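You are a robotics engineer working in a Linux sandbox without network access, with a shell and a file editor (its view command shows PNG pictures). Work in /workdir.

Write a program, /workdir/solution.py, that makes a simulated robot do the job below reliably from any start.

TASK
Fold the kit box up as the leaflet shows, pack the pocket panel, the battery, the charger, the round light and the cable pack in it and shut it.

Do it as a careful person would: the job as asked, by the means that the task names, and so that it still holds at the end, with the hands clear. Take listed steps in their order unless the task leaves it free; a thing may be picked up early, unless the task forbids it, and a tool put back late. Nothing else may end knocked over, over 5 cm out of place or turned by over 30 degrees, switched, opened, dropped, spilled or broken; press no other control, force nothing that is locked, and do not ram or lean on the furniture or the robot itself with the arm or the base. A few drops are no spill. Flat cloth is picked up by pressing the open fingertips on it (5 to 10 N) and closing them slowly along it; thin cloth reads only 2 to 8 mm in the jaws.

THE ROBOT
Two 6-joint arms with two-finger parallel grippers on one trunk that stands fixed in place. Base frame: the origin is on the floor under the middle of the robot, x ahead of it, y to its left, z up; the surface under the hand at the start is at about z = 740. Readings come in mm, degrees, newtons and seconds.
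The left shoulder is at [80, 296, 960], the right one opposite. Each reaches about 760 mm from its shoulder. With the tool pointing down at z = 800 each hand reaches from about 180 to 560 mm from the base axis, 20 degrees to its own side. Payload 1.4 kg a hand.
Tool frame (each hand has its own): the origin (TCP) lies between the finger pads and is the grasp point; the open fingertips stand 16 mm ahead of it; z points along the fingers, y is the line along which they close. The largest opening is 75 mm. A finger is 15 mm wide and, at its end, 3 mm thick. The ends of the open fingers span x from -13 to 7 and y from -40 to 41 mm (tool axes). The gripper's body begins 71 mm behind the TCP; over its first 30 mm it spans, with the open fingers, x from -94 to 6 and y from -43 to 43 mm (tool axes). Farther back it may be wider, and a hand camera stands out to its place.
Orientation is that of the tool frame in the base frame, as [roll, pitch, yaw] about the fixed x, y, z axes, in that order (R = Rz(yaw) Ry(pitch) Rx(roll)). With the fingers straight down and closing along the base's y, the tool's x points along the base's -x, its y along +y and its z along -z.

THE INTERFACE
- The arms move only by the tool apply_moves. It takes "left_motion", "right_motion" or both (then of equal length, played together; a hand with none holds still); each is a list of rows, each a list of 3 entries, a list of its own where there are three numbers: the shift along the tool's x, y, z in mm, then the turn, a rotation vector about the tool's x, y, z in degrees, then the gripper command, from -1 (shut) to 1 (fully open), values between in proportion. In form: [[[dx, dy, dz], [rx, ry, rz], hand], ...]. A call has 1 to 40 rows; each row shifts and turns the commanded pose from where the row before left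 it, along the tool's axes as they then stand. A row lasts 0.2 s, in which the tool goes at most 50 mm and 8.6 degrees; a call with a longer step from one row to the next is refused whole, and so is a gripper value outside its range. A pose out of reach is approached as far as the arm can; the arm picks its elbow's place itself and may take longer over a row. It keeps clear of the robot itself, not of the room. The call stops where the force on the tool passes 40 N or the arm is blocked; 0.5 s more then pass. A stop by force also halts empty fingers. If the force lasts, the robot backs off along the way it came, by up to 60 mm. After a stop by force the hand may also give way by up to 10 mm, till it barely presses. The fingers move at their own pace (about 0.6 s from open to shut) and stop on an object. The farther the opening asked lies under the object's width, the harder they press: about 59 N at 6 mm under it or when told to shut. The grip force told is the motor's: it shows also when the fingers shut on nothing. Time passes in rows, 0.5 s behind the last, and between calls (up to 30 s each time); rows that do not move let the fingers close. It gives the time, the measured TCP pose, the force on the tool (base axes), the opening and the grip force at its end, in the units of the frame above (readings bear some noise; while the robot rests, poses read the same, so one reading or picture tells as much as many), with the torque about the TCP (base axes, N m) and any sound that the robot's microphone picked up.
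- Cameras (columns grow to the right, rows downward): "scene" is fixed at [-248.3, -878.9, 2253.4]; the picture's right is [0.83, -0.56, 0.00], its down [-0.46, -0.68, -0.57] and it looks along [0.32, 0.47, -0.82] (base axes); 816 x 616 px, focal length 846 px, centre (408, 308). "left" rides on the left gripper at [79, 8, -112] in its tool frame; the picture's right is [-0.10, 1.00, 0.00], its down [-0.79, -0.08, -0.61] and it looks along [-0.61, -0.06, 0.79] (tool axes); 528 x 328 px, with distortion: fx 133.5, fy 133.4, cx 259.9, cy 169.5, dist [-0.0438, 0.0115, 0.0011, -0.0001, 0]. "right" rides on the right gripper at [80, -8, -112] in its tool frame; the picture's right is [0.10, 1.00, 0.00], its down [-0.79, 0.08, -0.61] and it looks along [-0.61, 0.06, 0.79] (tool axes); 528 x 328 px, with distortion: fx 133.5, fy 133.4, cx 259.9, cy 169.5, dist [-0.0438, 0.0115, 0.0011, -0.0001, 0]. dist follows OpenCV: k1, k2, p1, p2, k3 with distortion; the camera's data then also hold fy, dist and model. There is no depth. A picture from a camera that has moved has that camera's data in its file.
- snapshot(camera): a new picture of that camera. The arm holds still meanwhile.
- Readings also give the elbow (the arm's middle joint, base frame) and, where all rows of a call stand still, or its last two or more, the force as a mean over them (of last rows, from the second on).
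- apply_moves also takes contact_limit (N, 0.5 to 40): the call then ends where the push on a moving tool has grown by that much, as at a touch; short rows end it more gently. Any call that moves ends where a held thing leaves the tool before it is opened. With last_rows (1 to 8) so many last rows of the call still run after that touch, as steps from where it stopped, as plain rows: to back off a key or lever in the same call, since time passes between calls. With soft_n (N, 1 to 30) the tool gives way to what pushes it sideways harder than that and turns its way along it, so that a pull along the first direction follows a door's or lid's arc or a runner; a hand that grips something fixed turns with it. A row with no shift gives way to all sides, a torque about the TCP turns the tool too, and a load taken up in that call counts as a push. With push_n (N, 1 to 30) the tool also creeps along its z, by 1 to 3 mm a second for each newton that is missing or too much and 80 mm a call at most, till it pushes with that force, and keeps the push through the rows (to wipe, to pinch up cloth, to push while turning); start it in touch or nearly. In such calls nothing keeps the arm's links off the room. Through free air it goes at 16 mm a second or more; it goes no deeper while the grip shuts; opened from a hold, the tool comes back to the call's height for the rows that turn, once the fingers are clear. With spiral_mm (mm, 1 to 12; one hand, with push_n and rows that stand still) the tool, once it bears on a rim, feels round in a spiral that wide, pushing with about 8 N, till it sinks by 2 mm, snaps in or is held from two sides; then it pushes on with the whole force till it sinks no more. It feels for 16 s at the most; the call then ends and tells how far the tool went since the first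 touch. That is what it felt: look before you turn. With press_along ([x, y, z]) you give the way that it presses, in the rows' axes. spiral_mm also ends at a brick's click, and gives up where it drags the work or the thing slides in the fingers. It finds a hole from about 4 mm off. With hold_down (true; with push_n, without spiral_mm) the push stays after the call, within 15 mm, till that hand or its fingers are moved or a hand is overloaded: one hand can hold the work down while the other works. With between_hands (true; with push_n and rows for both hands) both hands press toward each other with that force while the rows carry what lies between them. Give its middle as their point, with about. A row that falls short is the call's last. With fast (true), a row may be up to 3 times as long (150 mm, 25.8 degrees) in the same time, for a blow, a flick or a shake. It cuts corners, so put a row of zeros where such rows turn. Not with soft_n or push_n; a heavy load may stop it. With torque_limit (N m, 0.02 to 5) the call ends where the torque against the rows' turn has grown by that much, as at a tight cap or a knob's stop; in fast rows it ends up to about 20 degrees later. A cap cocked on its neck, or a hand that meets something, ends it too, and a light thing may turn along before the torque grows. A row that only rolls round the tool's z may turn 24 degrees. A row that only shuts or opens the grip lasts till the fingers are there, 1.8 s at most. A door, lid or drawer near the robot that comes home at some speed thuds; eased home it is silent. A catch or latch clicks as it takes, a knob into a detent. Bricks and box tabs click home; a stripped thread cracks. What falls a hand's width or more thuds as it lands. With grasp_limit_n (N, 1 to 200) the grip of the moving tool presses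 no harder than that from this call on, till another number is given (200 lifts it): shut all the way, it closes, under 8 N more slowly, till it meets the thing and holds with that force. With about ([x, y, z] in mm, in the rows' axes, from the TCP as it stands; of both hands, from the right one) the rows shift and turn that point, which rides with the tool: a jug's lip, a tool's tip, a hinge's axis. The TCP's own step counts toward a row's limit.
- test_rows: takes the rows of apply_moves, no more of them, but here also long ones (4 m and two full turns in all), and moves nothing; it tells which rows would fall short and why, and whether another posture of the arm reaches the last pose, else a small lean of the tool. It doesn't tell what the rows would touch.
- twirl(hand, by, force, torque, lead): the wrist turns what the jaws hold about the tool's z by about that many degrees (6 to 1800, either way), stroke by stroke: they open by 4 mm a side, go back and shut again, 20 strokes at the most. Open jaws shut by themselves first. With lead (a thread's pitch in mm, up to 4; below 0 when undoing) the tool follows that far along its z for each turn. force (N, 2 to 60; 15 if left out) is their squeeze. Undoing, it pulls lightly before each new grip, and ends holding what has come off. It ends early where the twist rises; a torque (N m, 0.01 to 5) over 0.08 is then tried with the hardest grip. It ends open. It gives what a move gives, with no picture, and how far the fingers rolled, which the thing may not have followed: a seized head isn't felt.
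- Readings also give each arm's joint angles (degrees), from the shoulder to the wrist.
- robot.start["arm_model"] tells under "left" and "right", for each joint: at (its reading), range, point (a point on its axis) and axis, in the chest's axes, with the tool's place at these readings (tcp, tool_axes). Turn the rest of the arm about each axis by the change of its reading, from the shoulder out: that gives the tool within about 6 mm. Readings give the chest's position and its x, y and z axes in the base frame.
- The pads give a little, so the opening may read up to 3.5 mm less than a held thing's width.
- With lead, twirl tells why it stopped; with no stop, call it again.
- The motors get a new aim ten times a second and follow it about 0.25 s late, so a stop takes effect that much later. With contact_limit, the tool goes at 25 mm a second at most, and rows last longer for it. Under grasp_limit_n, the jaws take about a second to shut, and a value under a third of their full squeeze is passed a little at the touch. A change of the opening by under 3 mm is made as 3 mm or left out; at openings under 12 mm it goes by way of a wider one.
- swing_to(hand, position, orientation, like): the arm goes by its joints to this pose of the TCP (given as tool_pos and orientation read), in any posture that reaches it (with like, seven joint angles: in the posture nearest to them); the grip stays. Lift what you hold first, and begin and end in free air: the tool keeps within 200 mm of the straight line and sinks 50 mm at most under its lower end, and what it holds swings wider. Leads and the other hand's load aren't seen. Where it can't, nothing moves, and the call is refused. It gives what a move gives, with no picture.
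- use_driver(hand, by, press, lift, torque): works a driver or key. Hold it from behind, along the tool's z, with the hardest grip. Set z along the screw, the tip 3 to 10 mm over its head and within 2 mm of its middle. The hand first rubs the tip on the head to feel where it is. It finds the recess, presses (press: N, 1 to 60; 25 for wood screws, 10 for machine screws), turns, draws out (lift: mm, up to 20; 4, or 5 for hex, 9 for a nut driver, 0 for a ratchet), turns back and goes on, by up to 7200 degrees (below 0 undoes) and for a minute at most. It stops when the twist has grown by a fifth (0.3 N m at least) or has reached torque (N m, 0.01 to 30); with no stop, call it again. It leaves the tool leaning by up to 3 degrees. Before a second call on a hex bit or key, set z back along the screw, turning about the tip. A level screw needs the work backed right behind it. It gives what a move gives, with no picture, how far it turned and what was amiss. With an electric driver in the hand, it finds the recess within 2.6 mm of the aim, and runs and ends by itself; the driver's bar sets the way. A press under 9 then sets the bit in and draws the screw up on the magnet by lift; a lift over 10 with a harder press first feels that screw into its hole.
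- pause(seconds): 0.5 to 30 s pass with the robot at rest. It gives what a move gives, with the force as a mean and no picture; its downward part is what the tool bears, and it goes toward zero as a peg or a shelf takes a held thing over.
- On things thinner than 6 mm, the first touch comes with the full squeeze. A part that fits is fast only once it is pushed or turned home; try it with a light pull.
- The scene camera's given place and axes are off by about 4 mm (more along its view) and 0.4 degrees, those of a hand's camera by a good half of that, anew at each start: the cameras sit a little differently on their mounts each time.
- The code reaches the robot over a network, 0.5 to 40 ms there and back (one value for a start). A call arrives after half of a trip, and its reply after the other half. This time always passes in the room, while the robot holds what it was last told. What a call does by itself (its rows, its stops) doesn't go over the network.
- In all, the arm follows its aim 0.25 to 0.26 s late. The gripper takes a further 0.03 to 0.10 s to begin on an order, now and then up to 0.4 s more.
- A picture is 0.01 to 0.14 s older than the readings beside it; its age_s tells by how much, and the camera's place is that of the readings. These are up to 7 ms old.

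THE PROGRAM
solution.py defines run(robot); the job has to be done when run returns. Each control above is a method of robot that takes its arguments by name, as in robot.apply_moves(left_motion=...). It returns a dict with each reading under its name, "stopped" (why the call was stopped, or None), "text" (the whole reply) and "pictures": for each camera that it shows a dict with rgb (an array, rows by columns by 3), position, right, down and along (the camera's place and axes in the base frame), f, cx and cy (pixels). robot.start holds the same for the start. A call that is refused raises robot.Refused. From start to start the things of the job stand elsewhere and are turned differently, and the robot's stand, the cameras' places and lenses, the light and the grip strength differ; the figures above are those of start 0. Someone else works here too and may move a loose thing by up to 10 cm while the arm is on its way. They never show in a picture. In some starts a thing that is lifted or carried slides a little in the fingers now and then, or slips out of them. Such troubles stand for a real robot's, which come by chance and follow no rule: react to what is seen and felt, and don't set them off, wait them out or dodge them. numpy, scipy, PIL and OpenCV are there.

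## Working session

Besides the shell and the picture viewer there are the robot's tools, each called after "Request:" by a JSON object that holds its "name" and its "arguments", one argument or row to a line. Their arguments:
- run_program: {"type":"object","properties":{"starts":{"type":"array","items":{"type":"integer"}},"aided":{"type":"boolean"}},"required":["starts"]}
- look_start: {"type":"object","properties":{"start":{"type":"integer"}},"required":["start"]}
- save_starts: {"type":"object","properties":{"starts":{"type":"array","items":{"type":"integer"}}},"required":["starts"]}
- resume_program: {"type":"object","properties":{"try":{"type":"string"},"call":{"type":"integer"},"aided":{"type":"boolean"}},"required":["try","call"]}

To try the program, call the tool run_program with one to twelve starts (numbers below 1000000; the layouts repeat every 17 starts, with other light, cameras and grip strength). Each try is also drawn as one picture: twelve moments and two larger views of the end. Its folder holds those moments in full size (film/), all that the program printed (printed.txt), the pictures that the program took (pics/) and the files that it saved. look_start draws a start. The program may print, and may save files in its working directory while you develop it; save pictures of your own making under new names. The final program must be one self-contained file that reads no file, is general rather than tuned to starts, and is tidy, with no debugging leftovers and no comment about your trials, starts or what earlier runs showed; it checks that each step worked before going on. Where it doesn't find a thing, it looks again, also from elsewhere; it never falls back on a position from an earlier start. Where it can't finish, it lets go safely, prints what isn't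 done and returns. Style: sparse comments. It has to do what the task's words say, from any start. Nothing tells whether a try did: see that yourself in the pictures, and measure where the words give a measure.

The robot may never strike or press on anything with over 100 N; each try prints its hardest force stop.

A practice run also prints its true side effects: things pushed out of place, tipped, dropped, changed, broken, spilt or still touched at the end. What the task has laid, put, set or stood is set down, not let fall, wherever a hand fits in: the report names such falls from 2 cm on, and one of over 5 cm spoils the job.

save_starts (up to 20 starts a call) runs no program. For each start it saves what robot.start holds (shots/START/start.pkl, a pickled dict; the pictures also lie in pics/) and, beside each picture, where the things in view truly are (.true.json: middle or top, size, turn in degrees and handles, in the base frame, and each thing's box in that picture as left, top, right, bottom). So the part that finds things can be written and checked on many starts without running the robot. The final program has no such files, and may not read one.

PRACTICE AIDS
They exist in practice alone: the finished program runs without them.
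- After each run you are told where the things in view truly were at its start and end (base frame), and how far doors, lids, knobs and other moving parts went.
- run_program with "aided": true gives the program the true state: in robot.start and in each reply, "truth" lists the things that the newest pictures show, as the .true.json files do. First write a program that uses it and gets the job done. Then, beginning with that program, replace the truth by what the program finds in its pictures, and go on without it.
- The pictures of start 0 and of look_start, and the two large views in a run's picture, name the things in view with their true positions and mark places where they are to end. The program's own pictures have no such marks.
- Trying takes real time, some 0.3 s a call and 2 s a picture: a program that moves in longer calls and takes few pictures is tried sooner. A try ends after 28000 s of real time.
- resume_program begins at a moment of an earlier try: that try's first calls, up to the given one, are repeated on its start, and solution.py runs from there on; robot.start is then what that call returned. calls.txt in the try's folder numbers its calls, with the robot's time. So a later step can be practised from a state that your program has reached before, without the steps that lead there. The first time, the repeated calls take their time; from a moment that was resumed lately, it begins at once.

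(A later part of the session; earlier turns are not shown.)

```bash
cd /workdir; cat src/est.py src/see.py
```

```text
def small(v):
    return frame(rot(v[3:6]), v[:3])


def camera_mount(hand):
    s = SIDE[hand]
    right, along = unit([-0.0973 * s, 0.9953, 0]), unit([-0.6091, -0.05955 * s, 0.7908])
    return frame(np.array([right, np.cross(along, right), along]).T, (79.5, 7.85 * s, -112))


class Picture:
    def __init__(self, camera, data, q=None):
        self.camera, self.q = camera, q
        self.rgb = cv2.GaussianBlur(data['rgb'].astype('f4'), (0, 0), 0.6)
        u, _, v = np.linalg.svd(np.array([data['right'], data['down'], data['along']]).T)
        self.given = frame(u @ v, data['position'])
        self.focal = np.array([data['f'], data.get('fy', data['f'])])
        self.centre = np.array([data['cx'], data['cy']]) - 0.5
        self.dist = np.array(data.get('dist', np.zeros(5)), float)
        self.card_or_table = (warmth(self.rgb) > 0.17).astype('f4') - (warmth(self.rgb) < -0.05)

    def project(self, X):
        z = np.maximum(X[..., 2], 1e-3)
        x, y = X[..., 0] / z, X[..., 1] / z
        k1, k2, p1, p2, k3 = self.dist
        r = np.minimum(x * x + y * y, 9)
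        d = 1 + r * (k1 + r * (k2 + r * k3))
        bent = [x * d + 2 * p1 * x * y + p2 * (r + 2 * x * x), y * d + p1 * (r + 2 * y * y) + 2 * p2 * x * y]
        return np.stack(bent, -1) * self.focal + self.centre

    def rays(self, pixels):
        X = np.concatenate([(pixels - self.centre) / self.focal, np.ones(pixels.shape[:-1] + (1,))], -1)
        for _ in range(8 if self.dist.any() else 0):
            X[..., :2] += 0.8 * (pixels - self.project(X)) / self.focal
        return X / np.linalg.norm(X, axis=-1, keepdims=True)

    def shows(self, pixels, border=3):
        return ((pixels > border) & (pixels < np.array(self.rgb.shape[1::-1]) - 1 - border)).all(-1)

    def sample(self, pixels):
        return cv2.remap(self.rgb, pixels.astype('f4'), None, cv2.INTER_LINEAR)


def warmth(rgb):
    return (rgb[..., 0] - rgb[..., 2]) / (rgb[..., 0] + rgb[..., 2] + 10)


class World:
    """A Kalman filter over the errors of both arms and all cameras, the box's pose and its folds."""
    ARM = {'left': slice(0, 28), 'right': slice(28, 56)}
    SCENE, BOX, FOLDS = slice(56, 62), slice(62, 68), slice(68, 82)
    # joint offsets, play, sag, the arm's foot, the camera's mount
    PLAY = np.array([0.15, 0.04, 0.04, 0.08, 0.12, 0.2])
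    ARM_SPREAD = np.r_[1.5, 1.5, 1.5, 3, 3, 3, PLAY, 0.08, 0.1, 0.3, 0.5, 6, 6, 6, 1, 1, 1, 3, 2, 3, 0.3, 0.3, 0.3]
    SAG = np.array([0.03, 0.05, 0.35, 0.8])
    MASSES = np.array([1.47, 0.98, 0.47, 1.1])

    def __init__(self):
        self.x = np.zeros(82)
        spread = np.r_[self.ARM_SPREAD, self.ARM_SPREAD, 4, 4, 9, 0.35, 0.35, 0.35, np.zeros(20)]
        self.P = np.diag(spread ** 2 + 1e-6)

    def arm_errors(self, hand, q, x=None):
        """What the joints truly stand beyond their readings, and how the arm's foot is displaced."""
        e = (self.x if x is None else x)[self.ARM[hand]]
        T, points, axes = chain(hand, q)
        gripper = T[..., None, :3, :] @ (-44, 0, -105, 1)
        centres = np.concatenate([(points[..., 1:3, :] + points[..., 2:4, :]) / 2, points[..., 4:5, :], gripper], -2)
        beyond = np.zeros_like(q) + e[:6] + e[6:12]
        for j in range(1, 5):
            lever = self.MASSES[j - 1:] @ (centres[..., j - 1:, :] - points[..., j:j + 1, :])
            torque = 9.81e-3 * (lever[..., 0] * axes[..., j, 1] - lever[..., 1] * axes[..., j, 0])
            beyond[..., j] += (self.SAG[j - 1] + e[11 + j]) * torque
        foot = frame(None, (60, 300 * SIDE[hand], 960))
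        return beyond, foot @ small(e[16:22]) @ inv(foot)

    def tool(self, hand, q, x=None):
        beyond, foot = self.arm_errors(hand, q, x)
        return foot @ fk(hand, q + beyond)

    def joints_for(self, hand, T):
        """The readings at which the tool truly is at T."""
        q = ik(hand, T)
        for _ in range(2):
            beyond, foot = self.arm_errors(hand, q)
            q = ik(hand, inv(foot) @ T) - beyond
        return q

    def camera(self, pic, x=None):
        x = self.x if x is None else x
        if pic.camera == 'scene':
            return pic.given @ small(x[self.SCENE])
        return self.tool(pic.camera, pic.q, x) @ small(x[self.ARM[pic.camera]][22:]) @ camera_mount(pic.camera)

    def box(self, x=None):
        b = (self.x if x is None else x)[self.BOX]
        return frame(rz(b[5]) @ rot((b[3], b[4], 0)), b[:3] + (0, 0, TABLE))

    def put_box(self, pose):
        self.x[self.BOX][[0, 1, 5]] = *pose[:2, 3], atan2d(pose[1, 0], pose[0, 0])

    def fold(self, name):
        return self.x[self.FOLDS][CREASES.index(name)]

    def reset(self, index, value, spread):
        index = np.arange(82)[index]
        self.x[index] = value
        self.P[index, :] = 0
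        self.P[:, index] = 0
        self.P[index, index] = np.square(spread) + 1e-6

    def expect(self, name, angle, spread):
        self.reset(self.FOLDS.start + CREASES.index(name), angle, spread)

    def loosen(self, shift, turn):
        self.P[self.BOX, self.BOX] += np.diag(np.square([shift, shift, 0, 0, 0, turn]))

    def forget_play(self, hand):
        start = self.ARM[hand].start
        self.reset(slice(start + 6, start + 12), 0, self.PLAY)

    def regain(self, pictures, unsure=()):
        """Where the box's silhouette is far off the pictures, search for its pose and for these folds anew."""
        views = [(pic, inv(self.camera(pic))) for pic in pictures]

        def score(x):
            return sum(coverage(pic, camera @ self.box(x), x[self.FOLDS]) for pic, camera in views)

        def best_of(moves, margin):
            trials = [self.x + move for move in moves]
            scores = list(map(score, trials))
            if max(scores) <= score(self.x) + margin:
                return False
            self.x = trials[np.argmax(scores)]
            return True

        shifts = np.eye(82)[self.BOX][[0, 1, 5]] * [[1], [1], [0.3]]
        shifts = np.vstack([shifts, -shifts])
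        if best_of(np.vstack([15 * shifts, 40 * shifts]), 0.04 * abs(score(self.x)) + 100):
            for size in (20, 10, 5, 2):
                while best_of(size * shifts, 5):
                    pass
            print('REGAIN pose', self.x[self.BOX])  # DEV
            self.loosen(8, 2.5)
        for name in unsure:
            turns = np.outer(np.arange(0, 121, 5) - self.fold(name), np.eye(82)[self.FOLDS][CREASES.index(name)])
            if best_of(turns[abs(turns.sum(1)) > 12], 0.008 * abs(score(self.x)) + 50):
                print('REGAIN', name, round(self.fold(name)))  # DEV
                self.expect(name, self.fold(name), 8)

    def view(self, pic):
        """The box in the camera's frame, and how that pose and the folds change with the state."""
        M = inv(self.camera(pic)) @ self.box()
        G = np.zeros((20, 82))
        G[6:, self.FOLDS] = np.eye(14)
        for i in np.r_[self.ARM.get(pic.camera, self.SCENE), self.BOX]:
            x = self.x.copy()
            x[i] += 0.01
            D = inv(M) @ inv(self.camera(pic, x)) @ self.box(x)
            G[:6, i] = np.r_[D[:3, 3], np.degrees([D[2, 1], D[0, 2], D[1, 0]])] / 0.01
        return M, G

    def absorb(self, pic, reach=None):
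        """Fit the box's outline to a picture. Gives the number of edge points that agree."""
        M, G = self.view(pic)
        S = G @ self.P @ G.T + 1e-8 * np.eye(20)
        fit = fit_outline(pic, M, self.x[self.FOLDS], S, reach)
        if fit is None:
            return 0
        pose, folds, information, pull, count = fit
        prior = self.x.copy()
        for _ in range(2):
            D = inv(M) @ pose
            miss = np.r_[D[:3, 3], rotvec(D[:3, :3]), folds - self.x[self.FOLDS]] + G @ (self.x - prior)
            gain = self.P @ G.T @ np.linalg.inv(np.eye(20) + information @ G @ self.P @ G.T)
            self.x = prior + gain @ (information @ miss + pull)
            P = self.P - gain @ information @ G @ self.P
            M, G = self.view(pic)
        self.P = (P + P.T) / 2
        if pic.camera in HANDS:
            self.forget_play(pic.camera)
        return count


def coverage(pic, M, folds):
    """How many more pixels of card than of table lie within the box's silhouette."""
    mask = np.zeros(pic.rgb.shape[:2], 'u1')
    for name, T in panel_poses(folds).items():
        X = apply(M @ T, RIMS[name])
        if (X[:, 2] > 5).any():
            cv2.fillPoly(mask, [pic.project(X[X[:, 2] > 5]).round().astype('i4')], 1)
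    return pic.card_or_table[mask > 0].sum()


def visible_edges(pic, M, folds):
    """Outline points that the camera sees: pixels, outward normals, what lies behind, and their derivatives."""
    local = panel_poses(folds)
    poses = np.array([M @ local[name] for name in NAMES])
    R, t = poses[EDGE_OWNER, :3, :3], poses[EDGE_OWNER, :3, 3]
    X = np.einsum('nij,nj->ni', R, EDGE_POINTS) + t
    out, up = np.einsum('nij,nj->ni', R, EDGE_NORMALS), R[:, :, 2]
    from_above, rim_seen = ((X + up * CARD / 2) * up).sum(1) < 0, (X * out).sum(1) < 0
    X = X + up * np.where(rim_seen, np.where(from_above, 1, CARD - 1), np.where(from_above, CARD, 0))[:, None]
    u = pic.project(X)
    keep = (X[:, 2] > 15) & pic.shows(u)
    X, u, out, up, from_above, owner = (a[keep] for a in (X, u, out, up, from_above, EDGE_OWNER))
    along = pic.project(X + 0.3 * np.cross(up, out)) - u
    n = along[:, ::-1] * (-1, 1) * np.where(from_above, 1, -1)[:, None]
    n /= np.linalg.norm(n, axis=1, keepdims=True) + 1e-12
    behind, far = cast(poses, pic.rays(np.vstack([u + 1.5 * n, u + 3.5 * n, u - 0.5 * n])))
    behind, far = behind.reshape(3, -1), far.reshape(3, -1)
    seen = far.min(0) > np.linalg.norm(X, axis=1) - 6
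    slope = np.stack([((pic.project(X + 0.1 * e) - u) * n).sum(1) * 10 for e in np.eye(3)], 1)
    J = np.zeros((len(X), 20))
    J[:, :3] = slope @ M[:3, :3]
    J[:, 3:6] = np.radians(np.cross(X - M[:3, 3], slope)) @ M[:3, :3]
    for k, name in enumerate(NAMES):
        own = owner == k
        while name != 'base':
            parent, point, axis, _ = PANELS[name]
            T = poses[NAMES.index(name)]
            J[own, 5 + NAMES.index(name)] = np.radians(np.cross(X[own] - apply(T, point), slope[own]) @ T[:3, :3] @ axis)
            name = parent
    return u[seen], n[seen], behind[:2].max(0)[seen], J[seen], owner[seen]


def find_edges(pic, u, n, reach):
    """Along each normal, the offset of the step from card to table, and whether there is one."""
    s = np.arange(-reach - 3, reach + 3.01, 0.5)
    rgb = pic.sample(u[:, None] + s[None, :, None] * n[:, None])
    colour, warm = rgb[..., 0] - rgb[..., 2], warmth(rgb)
    step = (colour[:, 5:-7] - colour[:, 7:-5]) * ((warm[:, :-12] > 0.1) & (warm[:, 12:] < -0.05))
    best, top = step.argmax(1), step.max(1)
    near = abs(np.arange(step.shape[1]) - best[:, None]) < 4
    weight = np.clip(step - 0.6 * top[:, None], 0, None) * near
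    return weight @ s[6:-6] / (weight.sum(1) + 1e-9), top > 6


def fit_outline(pic, M, folds, S, reach):
    prior = np.linalg.inv(S)
    d = np.zeros(20)
    for _ in range(12):
        u, n, behind, J, _ = visible_edges(pic, M @ small(d), folds + d[6:])
        u, n, J = u[behind < 0], n[behind < 0], J[behind < 0]
        if len(u) < 12:
            return None
        if reach is None:
            reach = np.clip(2.5 * np.percentile(np.sqrt(((J @ S) * J).sum(1)), 85), 4, 30)
        e, found = find_edges(pic, u, n, round(reach))
        J, e = J[found], e[found]
        move = np.zeros(20)
        for _ in range(8):
            w = 1 / (1 + ((e - J @ move) / max(0.5, reach / 5)) ** 2) ** 2 / 0.8 ** 2
            information = J.T @ (J * w[:, None])
            move = np.linalg.solve(information + prior, J.T @ (w * e) - prior @ d)
        d += move
        if reach <= 2.5:
            break
        reach = max(2.5, reach * 0.7)
    count = int((abs(e - J @ move) < 0.8).sum())
    if count < max(12, 0.6 * len(e)):
        return None
    return M @ small(d), folds + d[6:], information, prior @ d, count


CELL = 4.0
MAP = np.stack(np.meshgrid(np.arange(60, 900, CELL), np.arange(-700, 700, CELL), [TABLE], indexing='ij'), -1)[:, :, 0]


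def colours_at(world, pic, points):
    """What a picture shows at a sheet of points; black where they are out of its view."""
    X = apply(inv(world.camera(pic)), points)
    pixels = pic.project(X)
    return pic.sample(np.where((pic.shows(pixels, 1) & (X[..., 2] > 10))[..., None], pixels, -9))


def best_placing(evidence, stencil, yaws):
    """Where on the map a stencil, a function of x and y, agrees best with the evidence; and how well."""
    span = np.arange(-400, 401, CELL)
    square = np.stack(np.meshgrid(span, span, indexing='ij'), -1)
    best = (-np.inf,)
    for yaw in yaws:
        kernel = stencil(square @ rz(yaw)[:2, :2]).astype('f4')
        scores = cv2.filter2D(evidence.astype('f4'), -1, kernel, borderType=cv2.BORDER_CONSTANT) / abs(kernel).sum()
        cell = np.unravel_index(scores.argmax(), scores.shape)
        best = max(best, (scores[cell], *MAP[cell][:2], yaw))
    return best


def blank_stencil():
    shape = np.zeros((1200, 1200), 'u1')
    for *_, outline in PANELS.values():
        cv2.fillPoly(shape, [np.round(outline[:, ::-1] + 600).astype('i4')], 1)
    shape = 2.0 * shape - cv2.dilate(shape, np.ones((61, 61), 'u1'))
    return lambda p: shape[tuple(np.moveaxis(p + 600, -1, 0).astype(int))]


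def calibrate(pictures):
    """Find the flat blank, and with its outline the errors of the cameras and arms."""
    warm = np.array([warmth(colours_at(World(), pic, MAP)) for pic in pictures])
    card, table = (warm > 0.17).sum(0), (warm < -0.05).sum(0)
    score, x, y, yaw = best_placing((card - table) / (card + table + 1), blank_stencil(), range(-180, 180, 4))
    best = (0, None)
    for first in range(0, len(pictures), 3) if score > 0.4 else ():
        world, waiting = World(), pictures[first:] + pictures[:first]
        world.reset(World.BOX, (x, y, 0, 0, 0, yaw), (15, 15, 0, 0, 0, 3))
        for _ in range(2):
            waiting = [pic for pic in waiting if not world.absorb(pic)]
        best = max(best, (len(pictures) - len(waiting), world), key=lambda pair: pair[0])
        if best[0] > 0.8 * len(pictures):
            break
    print('blank', round(score, 2), x, y, yaw, first, best[0], end=' ')  # DEV
    return best[1] if best[0] > 0.5 * len(pictures) else None


# Width, length and height.
ITEMS = {'pocket panel': (52, 110, 16), 'battery': (38, 68, 19), 'charger': (40, 56, 18),
         'round light': (48, 48, 18), 'cable pack': (36, 60, 18)}


def table_colour(world, pictures):
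    rgb = np.array([colours_at(world, pic, MAP[60:180, 50:300]) for pic in pictures])
    return np.median(rgb[warmth(rgb) < -0.05], axis=0)


def classify(rgb, table):
    """Masks of what each colour may belong to, judged against the table's colour in the same camera."""
    r, light, b = np.moveaxis(np.log((rgb + 3) / (table + 3)), -1, 0)
    red, blue = r - light, b - light
    return {
        'table': (abs(red) < 0.08) & (abs(blue + 0.015) < 0.065) & (light > -0.9),
        'card': (abs(red - 0.35) < 0.07) & (abs(blue + 0.43) < 0.1),
        'paper': (abs(red - 0.2) < 0.06) & (abs(blue + 0.18) < 0.06) & (light > -0.2),
        'pocket panel': (blue - red > 0.1) & (blue > 0.08) & (abs(light + 0.65) < 0.55),
        'battery': (red < 0.08) & (red + blue < -0.3) & (blue < -0.2),
        'charger': (red > 0.46) & (blue < -0.55 * red),
        'round light': (abs(red - 0.18) < 0.08) & (abs(blue + 0.29) < 0.09) & (light > 0.25),
        'cable pack': (red > 0.55) & (blue > -0.4 * red),
    }


def item_outline(name):
    width, length, _ = ITEMS[name]
    if width == length:
        return rz(np.arange(0, 360, 20)) @ EX * width / 2
    return np.array([(-1, -1, 0), (1, -1, 0), (1, 1, 0), (-1, 1, 0)]) * (width / 2, length / 2, 0)


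def spot_item(world, pictures, tables, name, area, floor):
    """The cell of the area where the pictures agree on a patch of the item's colour and size, if any."""
    width, length, height = ITEMS[name]
    masks = [classify(colours_at(world, pic, MAP + (floor + height) * EZ), tables[pic.camera]) for pic in pictures]
    own, table, card = (np.sum([mask[kind] for mask in masks], 0) for kind in (name, 'table', 'card'))
    radius = CELL * np.hypot(*np.mgrid[-26:27, -26:27])
    core, ring = radius < width / 2, abs(radius - np.hypot(width, length) / 2 - 25) < 10
    scores = cv2.filter2D(own / np.maximum(own + table + card, 1), -1, core / core.sum() - 3 * ring / ring.sum())
    scores = scores * area * np.sqrt(cv2.blur(own.astype(float), (7, 7)))
    return MAP[np.unravel_index(scores.argmax(), scores.shape)] + floor * EZ if scores.max() > 0.1 else None


def fit_item(evidence, eye, name):
    """How well the item's silhouette fits a millimetre map of its colour (up to 1), and at which pose."""
    def fit(yaw):
        top = item_outline(name) @ rz(yaw).T
        corners = np.vstack([top, top + (eye - top) * ITEMS[name][2] / eye[2]])[:, 1::-1] + 80
        kernel = cv2.fillConvexPoly(np.zeros((161, 161), 'f4'), cv2.convexHull((16 * corners).astype('i4')), 1, shift=4)
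        _, score, _, (y, x) = cv2.minMaxLoc(cv2.matchTemplate(evidence, kernel / kernel.sum(), cv2.TM_CCORR))
        return score, yaw, (x - 45, y - 45, 0)

    _, yaw, _ = max(map(fit, range(0, 180, 10)))
    score, yaw, shift = max(map(fit, range(yaw - 6, yaw + 7)))
    return score, frame(rz(yaw), shift)


def find_item(world, pictures, tables, name, area, floor=0.0):
    """The pose of an item's underside, from the picture that shows it best; None if it is not in the area."""
    middle = spot_item(world, pictures, tables, name, area, floor)
    if middle is None:
        return None
    span, views = np.arange(-125.0, 126), []
    sheet = middle + np.stack(np.meshgrid(span, span, [ITEMS[name][2]], indexing='ij'), -1)[:, :, 0]
    for pic in pictures:
        masks, eye = classify(colours_at(world, pic, sheet), tables[pic.camera]), world.camera(pic)[:3, 3] - middle
        own = cv2.morphologyEx(masks[name].astype('f4'), cv2.MORPH_CLOSE, np.ones((9, 9), 'u1'))
        evidence = cv2.GaussianBlur(own - ((masks['table'] | masks['card']) & (own == 0)), (0, 0), 1.5)
        clear = abs(evidence[75:-75, 75:-75]).mean() ** 3 * own[110:-110, 110:-110].mean()
        views.append((clear * pic.focal[0] * eye[2] / (eye @ eye), evidence, eye))
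    score, pose = fit_item(*max(views, key=lambda view: view[0])[1:], name)
    print(name[:5], round(score, 2), end=' ')  # DEV
    return frame(None, middle) @ pose if score > 0.12 else None


def leaflet_stencil(p):
    x, y = p[..., 0], abs(p[..., 1])
    return 2.0 * ((x > 0) & (x < 20) & (y < 210)) - ((x > -24) & (x < 20) & (y < 250))


def find_surroundings(world, pictures, tables):
    """The part of the map that is table top, and points on the leaflet."""
    masks = [classify(colours_at(world, pic, MAP), tables[pic.camera]) for pic in pictures]
    table, card, paper = (np.sum([mask[kind] for mask in masks], 0) for kind in ('table', 'card', 'paper'))
    score, x, y, yaw = best_placing((paper - table - card) / (paper + table + card + 1), leaflet_stencil, range(-45, 46))
    print('leaflet', round(score, 2), x, y, yaw, end=' ')  # DEV
    board = np.array([(0, across, up) for across in range(-210, 211, 14) for up in range(0, 301, 15)])
    top = table + card >= 2
    xs, ys = np.flatnonzero(top.mean(1) > 0.35), np.flatnonzero(top.mean(0) > 0.35)
    top[:] = False
    top[xs[0]:xs[-1] + 1, ys[0]:ys[-1] + 1] = True
    return top, apply(frame(rz(yaw) @ ry(21), (x, y, TABLE)), board) if score > 0.25 else None
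```

```bash
cd /workdir; cat src/ctl.py src/plan.py
```

```text
class Failed(Exception):
    pass


# Degrees that a joint yields for one N m: in its motor, and unread behind it.
GIVE = np.degrees(1 / np.array([300, 350, 300, 13, 13, 10.0]))
FLEX = np.array([0.03, 0.03, 0.05, 0.35, 0.8, 0.8])
TIP = np.array([0, 0, 16.0])


class Station:
    """Where a point of the tool stands, how the tool is turned and opened, and the force that the point exerts."""

    def __init__(self, place, R, opening, force=(0, 0, 0), point=TIP):
        self.place, self.R, self.opening, self.force, self.point = (
            np.asarray(v, float) for v in (place, R, opening, force, point))

    def pose(self):
        return frame(self.R, self.place - (self.R @ self.point[..., None])[..., 0])

    def but(self, **changes):
        return Station(**{**vars(self), **changes})

    def within(self, T):
        return self.but(place=apply(T, self.place), R=T[:3, :3] @ self.R, force=self.force @ T[:3, :3].T)

    def raised(self, by):
        return self.but(place=self.place + by * EZ, force=0 * self.force)

    def toward(self, goal, t):
        mixed = {key: value + (vars(goal)[key] - value) * t for key, value in vars(self).items()}
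        return Station(**mixed).but(R=self.R @ rot(rotvec(self.R.T @ goal.R) * t))


def stack(stations):
    return Station(**{key: [vars(s)[key] for s in stations] for key in vars(stations[0])})


def postures(world, hand, station):
    """The joints as they stand at a station, and as they must be commanded for its force."""
    q = world.joints_for(hand, station.pose())
    T, points, axes = chain(hand, q)
    at = T[..., :3, 3] + (T[..., :3, :3] @ station.point[..., None])[..., 0]
    torques = (np.cross(at[..., None, :] - points, station.force[..., None, :]) * axes).sum(-1) / 1000
    return q, q + torques * (GIVE + FLEX)


class Arms:
    """Moves the tools to true poses, by way of the world's picture of the arms' errors."""

    def __init__(self, robot, world):
        self.robot, self.world, self.reply = robot, world, robot.start
        self.command = {h: read_pose(self.reply, h) for h in HANDS}
        self.opening = {h: min(75.0, self.width(h)) for h in HANDS}
        self.settled = {h: 1 for h in HANDS}
        self.station = {h: None for h in HANDS}
        self.heard = ''

    def joints(self, hand):
        q = ik(hand, read_pose(self.reply, hand))
        return q - FLEX / GIVE * (self.commanded(hand) - q)

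    def commanded(self, hand):
        return ik(hand, self.command[hand])

    def pose(self, hand):
        return self.world.tool(hand, self.joints(hand))

    def aim(self, hand):
        if self.station[hand]:
            return self.station[hand]
        T = self.world.tool(hand, self.commanded(hand))
        return Station(apply(T, TIP), T[:3, :3], self.opening[hand])

    def miss(self, hand):
        """How far the working point stands from its station."""
        aim = self.aim(hand)
        return apply(self.pose(hand), aim.point) - aim.place

    def force(self, hand):
        return np.array(self.reply[hand + '_ft_force'])

    def width(self, hand):
        return self.reply[hand + '_grip_width']

    def lost_grip(self):
        return 'left the tool' in (self.reply.get('stopped') or '')

    def picture(self, camera):
        data = self.robot.snapshot(camera=camera)['pictures'][camera]
        return Picture(camera, data, self.joints(camera) if camera in HANDS else None)

    def wait(self, seconds):
        self.reply = self.robot.pause(seconds=seconds)
        self.heard += self.reply.get('heard') or ''

    def play(self, tracks, free=False, **options):
        """tracks: for each hand, a commanded pose and an opening for each row. True if all rows ran."""
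        count = len(next(iter(tracks.values())))
        size = int(np.ceil(count / np.ceil(count / 40)))
        for first in range(0, count, size):
            motions = {}
            for hand, track in tracks.items():
                rows = motions[hand + '_motion'] = []
                for T, opening in track[first:first + size]:
                    D, grip = inv(self.command[hand]) @ T, float(np.clip(opening / 37.5 - 1, -1, 1))
                    rows.append([D[:3, 3].tolist(), rotvec(D[:3, :3]).tolist(), grip])
                    self.command[hand], self.opening[hand] = T, float(opening)
                self.station[hand] = None
            self.reply = self.robot.apply_moves(**motions, **options)
            self.heard += self.reply.get('heard') or ''
            self.robot.log[-1][2]['cmd'] = dict(self.command)  # DEV
            short = [h for h in HANDS if any(key.startswith(h + ' hand out of reach') for key in self.reply)]
            if short or self.reply['stopped']:
                print('!!', self.robot.n, self.reply['stopped'], [v for k, v in self.reply.items() if 'out of reach' in k])  # DEV
                for hand in tracks if self.reply['stopped'] else short:
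                    self.command[hand], self.settled[hand] = read_pose(self.reply, hand), 1
                return False
        for hand in tracks if free else ():
            self.settled[hand] = min(self.settled[hand] + 1, 8)
            self.command[hand] = between(self.command[hand], read_pose(self.reply, hand), 1 / self.settled[hand])
        return True

    def move(self, paths, step=12.0, **options):
        """paths: for each hand, as many stations to pass on straight lines."""
        rows = {h: [self.aim(h)] for h in paths}
        for goals in zip(*paths.values()):
            starts, count = [rows[h][-1] for h in paths], 1
            for start, goal in zip(starts, goals):
                shift, turn = gap(start.pose(), goal.pose())
                change = np.linalg.norm(goal.force - start.force)
                count = max(count, np.ceil(shift / step), np.ceil(max(turn / 8, shift / 40) + change / 5))
            for hand, start, goal in zip(paths, starts, goals):
                rows[hand] += [start.toward(goal, t / count) for t in np.arange(1, count + 1)]
        tracks = {}
        for hand in paths:
            stations = stack(rows[hand][1:])
            q = postures(self.world, hand, stations)[1]
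            if slack(q).min() < -1:
                print('reach', hand, q[slack(q).argmin()], stations.place[slack(q).argmin()])  # DEV
                raise Failed(f'the {hand} hand does not reach')
            tracks[hand] = list(zip(fk(hand, q), stations.opening))
        done = self.play(tracks, **options)
        if done:
            self.station.update({h: paths[h][-1] for h in paths})
        return done

    def swing(self, routes, openings, step=50.0, turn=15.0):
        """Through free air, along these finely spaced joint angles."""
        shifts = [np.linalg.norm(np.diff(fk(h, q)[:, :3, 3], axis=0), axis=1) / step for h, q in routes.items()]
        turns = [np.linalg.norm(np.diff(q, axis=0), axis=1) / turn for q in routes.values()]
        clock = np.r_[0, np.cumsum(np.max(shifts + turns, 0) + 1e-6)]
        count = int(clock[-1] + 3)
        speed = np.minimum(np.minimum(np.arange(count), np.arange(count)[::-1]) + 1, 3)
        times = np.cumsum(speed) / speed.sum() * clock[-1]
        tracks = {h: [(T, openings[h]) for T in fk(h, interp1d(clock, q, axis=0)(times))] for h, q in routes.items()}
        return self.play(tracks, free=True, fast=True)


def hand_balls():
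    """x, y, z, radius, and the finger that the ball rides on."""
    balls = [(-46, 0, -115, 34, 0), (-44, 0, -166, 43, 0), (84, 0, -118, 24, 0), (45, 0, -120, 15, 0),
             (12, 0, -118, 15, 0)]
    for s in (-1, 1):
        balls += [(0, s, 11, 6, s), (-4, 3 * s, -5, 10, s), (-12, 5 * s, -28, 17, s), (-12, 13 * s, -55, 17, s),
                  (-45, 12 * s, -52, 18, s), (-78, 12 * s, -62, 17, s), (-16, 26 * s, -82, 22, 0),
                  (-74, 26 * s, -82, 22, 0)]
    return np.array(balls, float)


HAND_BALLS = hand_balls()
RADII = np.r_[HAND_BALLS[:, 3], 42, 45, 38, 38, 38, 38, 45, 43, 43, 43, 43, 48]
REST = {h: np.array([SIDE[h] * 25, 10, 100, 70, 0, 0.0]) for h in HANDS}
ROUTE_STEPS = 32


def told_body(hand, q, opening):
    """Centres of the balls that cover a hand and its arm, as the robot takes them to be."""
    T, points, axes = chain(hand, q)
    local = HAND_BALLS[:, :3] + np.multiply.outer(opening, np.outer(HAND_BALLS[:, 4], EY / 2))
    gripper = local @ np.swapaxes(T[..., :3, :3], -1, -2) + T[..., None, :3, 3]
    motor = points[..., 4:5, :] + 68 * axes[..., 4:5, :]
    forearm = np.linspace(points[..., 3, :], points[..., 2, :], 5, endpoint=False, axis=-2)
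    upper_arm = np.linspace(points[..., 2, :], points[..., 1, :], 6, axis=-2)
    return np.concatenate([gripper, motor, forearm, upper_arm], -2)


def body(world, hand, q, opening):
    beyond, foot = world.arm_errors(hand, q)
    return apply(foot, told_body(hand, q + beyond, opening))


def room_between(a, b):
    squares = (a * a).sum(-1)[..., None] + (b * b).sum(-1)[..., None, :] - 2 * a @ np.swapaxes(b, -1, -2)
    return (np.sqrt(abs(squares)) - RADII[:, None] - RADII).min((-1, -2))


def room_to_trunk(balls):
    plate = np.linalg.norm(np.maximum(abs(balls - (0, 0, 826)) - (162, 433, 31), 0), axis=-1)
    shoulders = np.linalg.norm(abs(balls) - np.clip(balls, (60, 300, 860), (60, 300, 960)), axis=-1) - 63
    return (np.minimum(plate, shoulders) - RADII)[..., :-4].min(-1)


def room_around(balls, points):
    """The gap from a body to these points, to the table and to the robot's trunk."""
    table = np.where(RADII > 12, balls[..., 2] - TABLE + 6, np.inf)
    things = cKDTree(points).query(balls, distance_upper_bound=90)[0] if len(points) else np.inf
    return np.minimum((np.minimum(table, things) - RADII).min(-1), room_to_trunk(balls))


def shortfall(value, wanted):
    """A cost that reaches 10 where nothing is left of the wanted margin."""
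    return 10 * np.square(np.maximum(1 - value / wanted, 0))


def panel_samples(step=10.0):
    samples = {}
    for name, (_, _, _, outline) in PANELS.items():
        low, high = outline.min(0) + 0.5, outline.max(0) - 0.5
        grid = np.meshgrid(*[np.linspace(a, b, int((b - a) / step) + 2) for a, b in zip(low, high)], [CARD / 2])
        grid = np.stack(grid, -1).reshape(-1, 3)
        samples[name] = grid[inside(outline, grid)]
    return samples


PANEL_SAMPLES = panel_samples()


def card_points(world, without=(), **folds):
    """Points on the card that stands up, with some folds at other angles than now."""
    poses = panel_poses([folds.get(name, world.fold(name)) for name in CREASES])
    points = np.vstack([apply(poses[name], PANEL_SAMPLES[name]) for name in NAMES if name not in without])
    return apply(world.box(), points[points[:, 2] > 9])


def leanings(tilts, roll_step=45, heading_step=30):
    """Tool orientations that lean to all sides by these angles and are rolled all round, and their tilts."""
    leans = [(tilt, heading) for tilt in tilts for heading in (range(0, 360, heading_step) if tilt else (0,))]
    pairs = [(rot(rz(heading) @ EY * tilt) @ rz(roll) @ DOWN, tilt)
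             for tilt, heading in leans for roll in range(0, 360, roll_step)]
    return tuple(np.array(column) for column in zip(*pairs))


def hardship(world, hand, stations, points, spare=0):
    """The cost of standing at each station for want of reach or room, and the body there."""
    q, command = postures(world, hand, stations)
    balls = body(world, hand, q, stations.opening)
    margin = np.minimum(slack(q), slack(command))
    margin = np.minimum(margin, room_to_trunk(told_body(hand, command, stations.opening)) - 4)
    room = room_around(balls, points) + spare
    return shortfall(margin, 12) + shortfall(room, 12) + 50 * (margin < 1) + 20 * (room < 3), balls


def detours(hand, a, b):
    """Corners of joint paths from a to b: straight, lifted, and by way of places all over the table."""
    def lifted(q):
        higher = ik(hand, frame(None, np.outer(np.linspace(0, 80, 5), EZ)) @ fk(hand, q))
        return higher[max(np.flatnonzero(slack(higher) > 3), default=0)]

    yaw, reach, height = np.mgrid[-75:76:15, 250:501:80, 90:291:100].reshape(3, -1)
    places = rz(yaw)[..., 0] * reach[:, None] + np.outer(TABLE + height, EZ) + (60, 300 * SIDE[hand], 0)
    vias = ik(hand, frame(rz(yaw) @ ry((height - 70) / 7) @ DOWN, places))
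    vias = np.vstack([vias[slack(vias) > 3], REST[hand]])
    vias[:, 5] = (a[5] + b[5]) / 2
    c, d = lifted(a), lifted(b)
    hoists = [(0, -up, bend, 0, 0, 0) for up, bend in ((0, 0), (10, 0), (20, 0), (28, 0), (30, 25))]
    return ([(a, *via, b) for via in [[], *vias[:, None]]] + [(a, c, via, d, b) for via in vias]
            + [(a, c, c + i, d + j, d, b) for i, j in product(hoists, hoists) if min(slack(c + i), slack(d + j)) > 0])


def route_options(world, hand, start, goal, opening, points, load):
    """The best few paths of one arm, each with the arm's body along it, its cost and its length."""
    paths, lengths = [], []
    for corners in detours(hand, start, goal):
        way = np.r_[0, np.cumsum(abs(np.diff(corners, axis=0) * (2, 2, 2, 1, 1, 1)).max(1) + 1e-3)]
        paths.append(interp1d(way, corners, axis=0)(np.linspace(0, way[-1], ROUTE_STEPS)))
        lengths.append(way[-1] / 300)
    q, length = np.array(paths), np.array(lengths)
    balls = body(world, hand, q, opening)
    room, cost = room_around(balls, points), 0
    if load is not None:
        T = world.tool(hand, q)
        carried = load @ np.swapaxes(T[..., :3, :3], -1, -2) + T[..., None, :3, 3]
        height = carried[..., 2].min(-1) - TABLE
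        room = np.min([room, height, cKDTree(points).query(carried)[0].min(-1) - 5], 0)
        cost = height.max(1) / 150
    cost += shortfall(room, 25).mean(1) * length * 3 + shortfall(room, 10).max(1)
    order = np.argsort(cost + length)
    if cost[order[0]] > 6: print('route', hand, load is not None, room[order[0]].argmin(), round(room[order[0]].min()), fk(hand, q[order[0], room[order[0]].argmin()])[:3, 3].round())  # DEV
    aside = order[np.argsort(-SIDE[hand] * balls[order, ROUTE_STEPS // 2, 0, 1] / 100 + (cost + length)[order])]
    return [(q[i], balls[i], cost[i], length[i]) for i in {*order[:3], *aside[:2]}]


def find_routes(world, starts, goals, openings, points, loads):
    """Joint paths for both arms that keep clear of the points and of each other."""
    options = [route_options(world, h, starts[h], goals.get(h, starts[h]), openings[h], points, loads.get(h)) for h in HANDS]
    steps = np.arange(ROUTE_STEPS)
    early, late = np.r_[steps, 0 * steps + steps[-1]], np.r_[0 * steps, steps]
    plans = []
    for (qa, a, cost_a, length_a), (qb, b, cost_b, length_b) in product(*options):
        for i, j in ((steps, steps), (early, late), (late, early)):
            length = max(length_a, length_b) + min(length_a, length_b) * (0.3 if i is j else 1)
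            plans.append((cost_a + cost_b + length + shortfall(room_between(a[i], b[j]).min(), 35), qa[i], qb[j]))
    cost, *routes = min(plans, key=lambda plan: plan[0])
    if cost > 6: print('route cost', round(cost, 1))  # DEV
    return {h: q for h, q in zip(HANDS, routes) if h in goals or np.ptp(q, axis=0).max() > 1}
```

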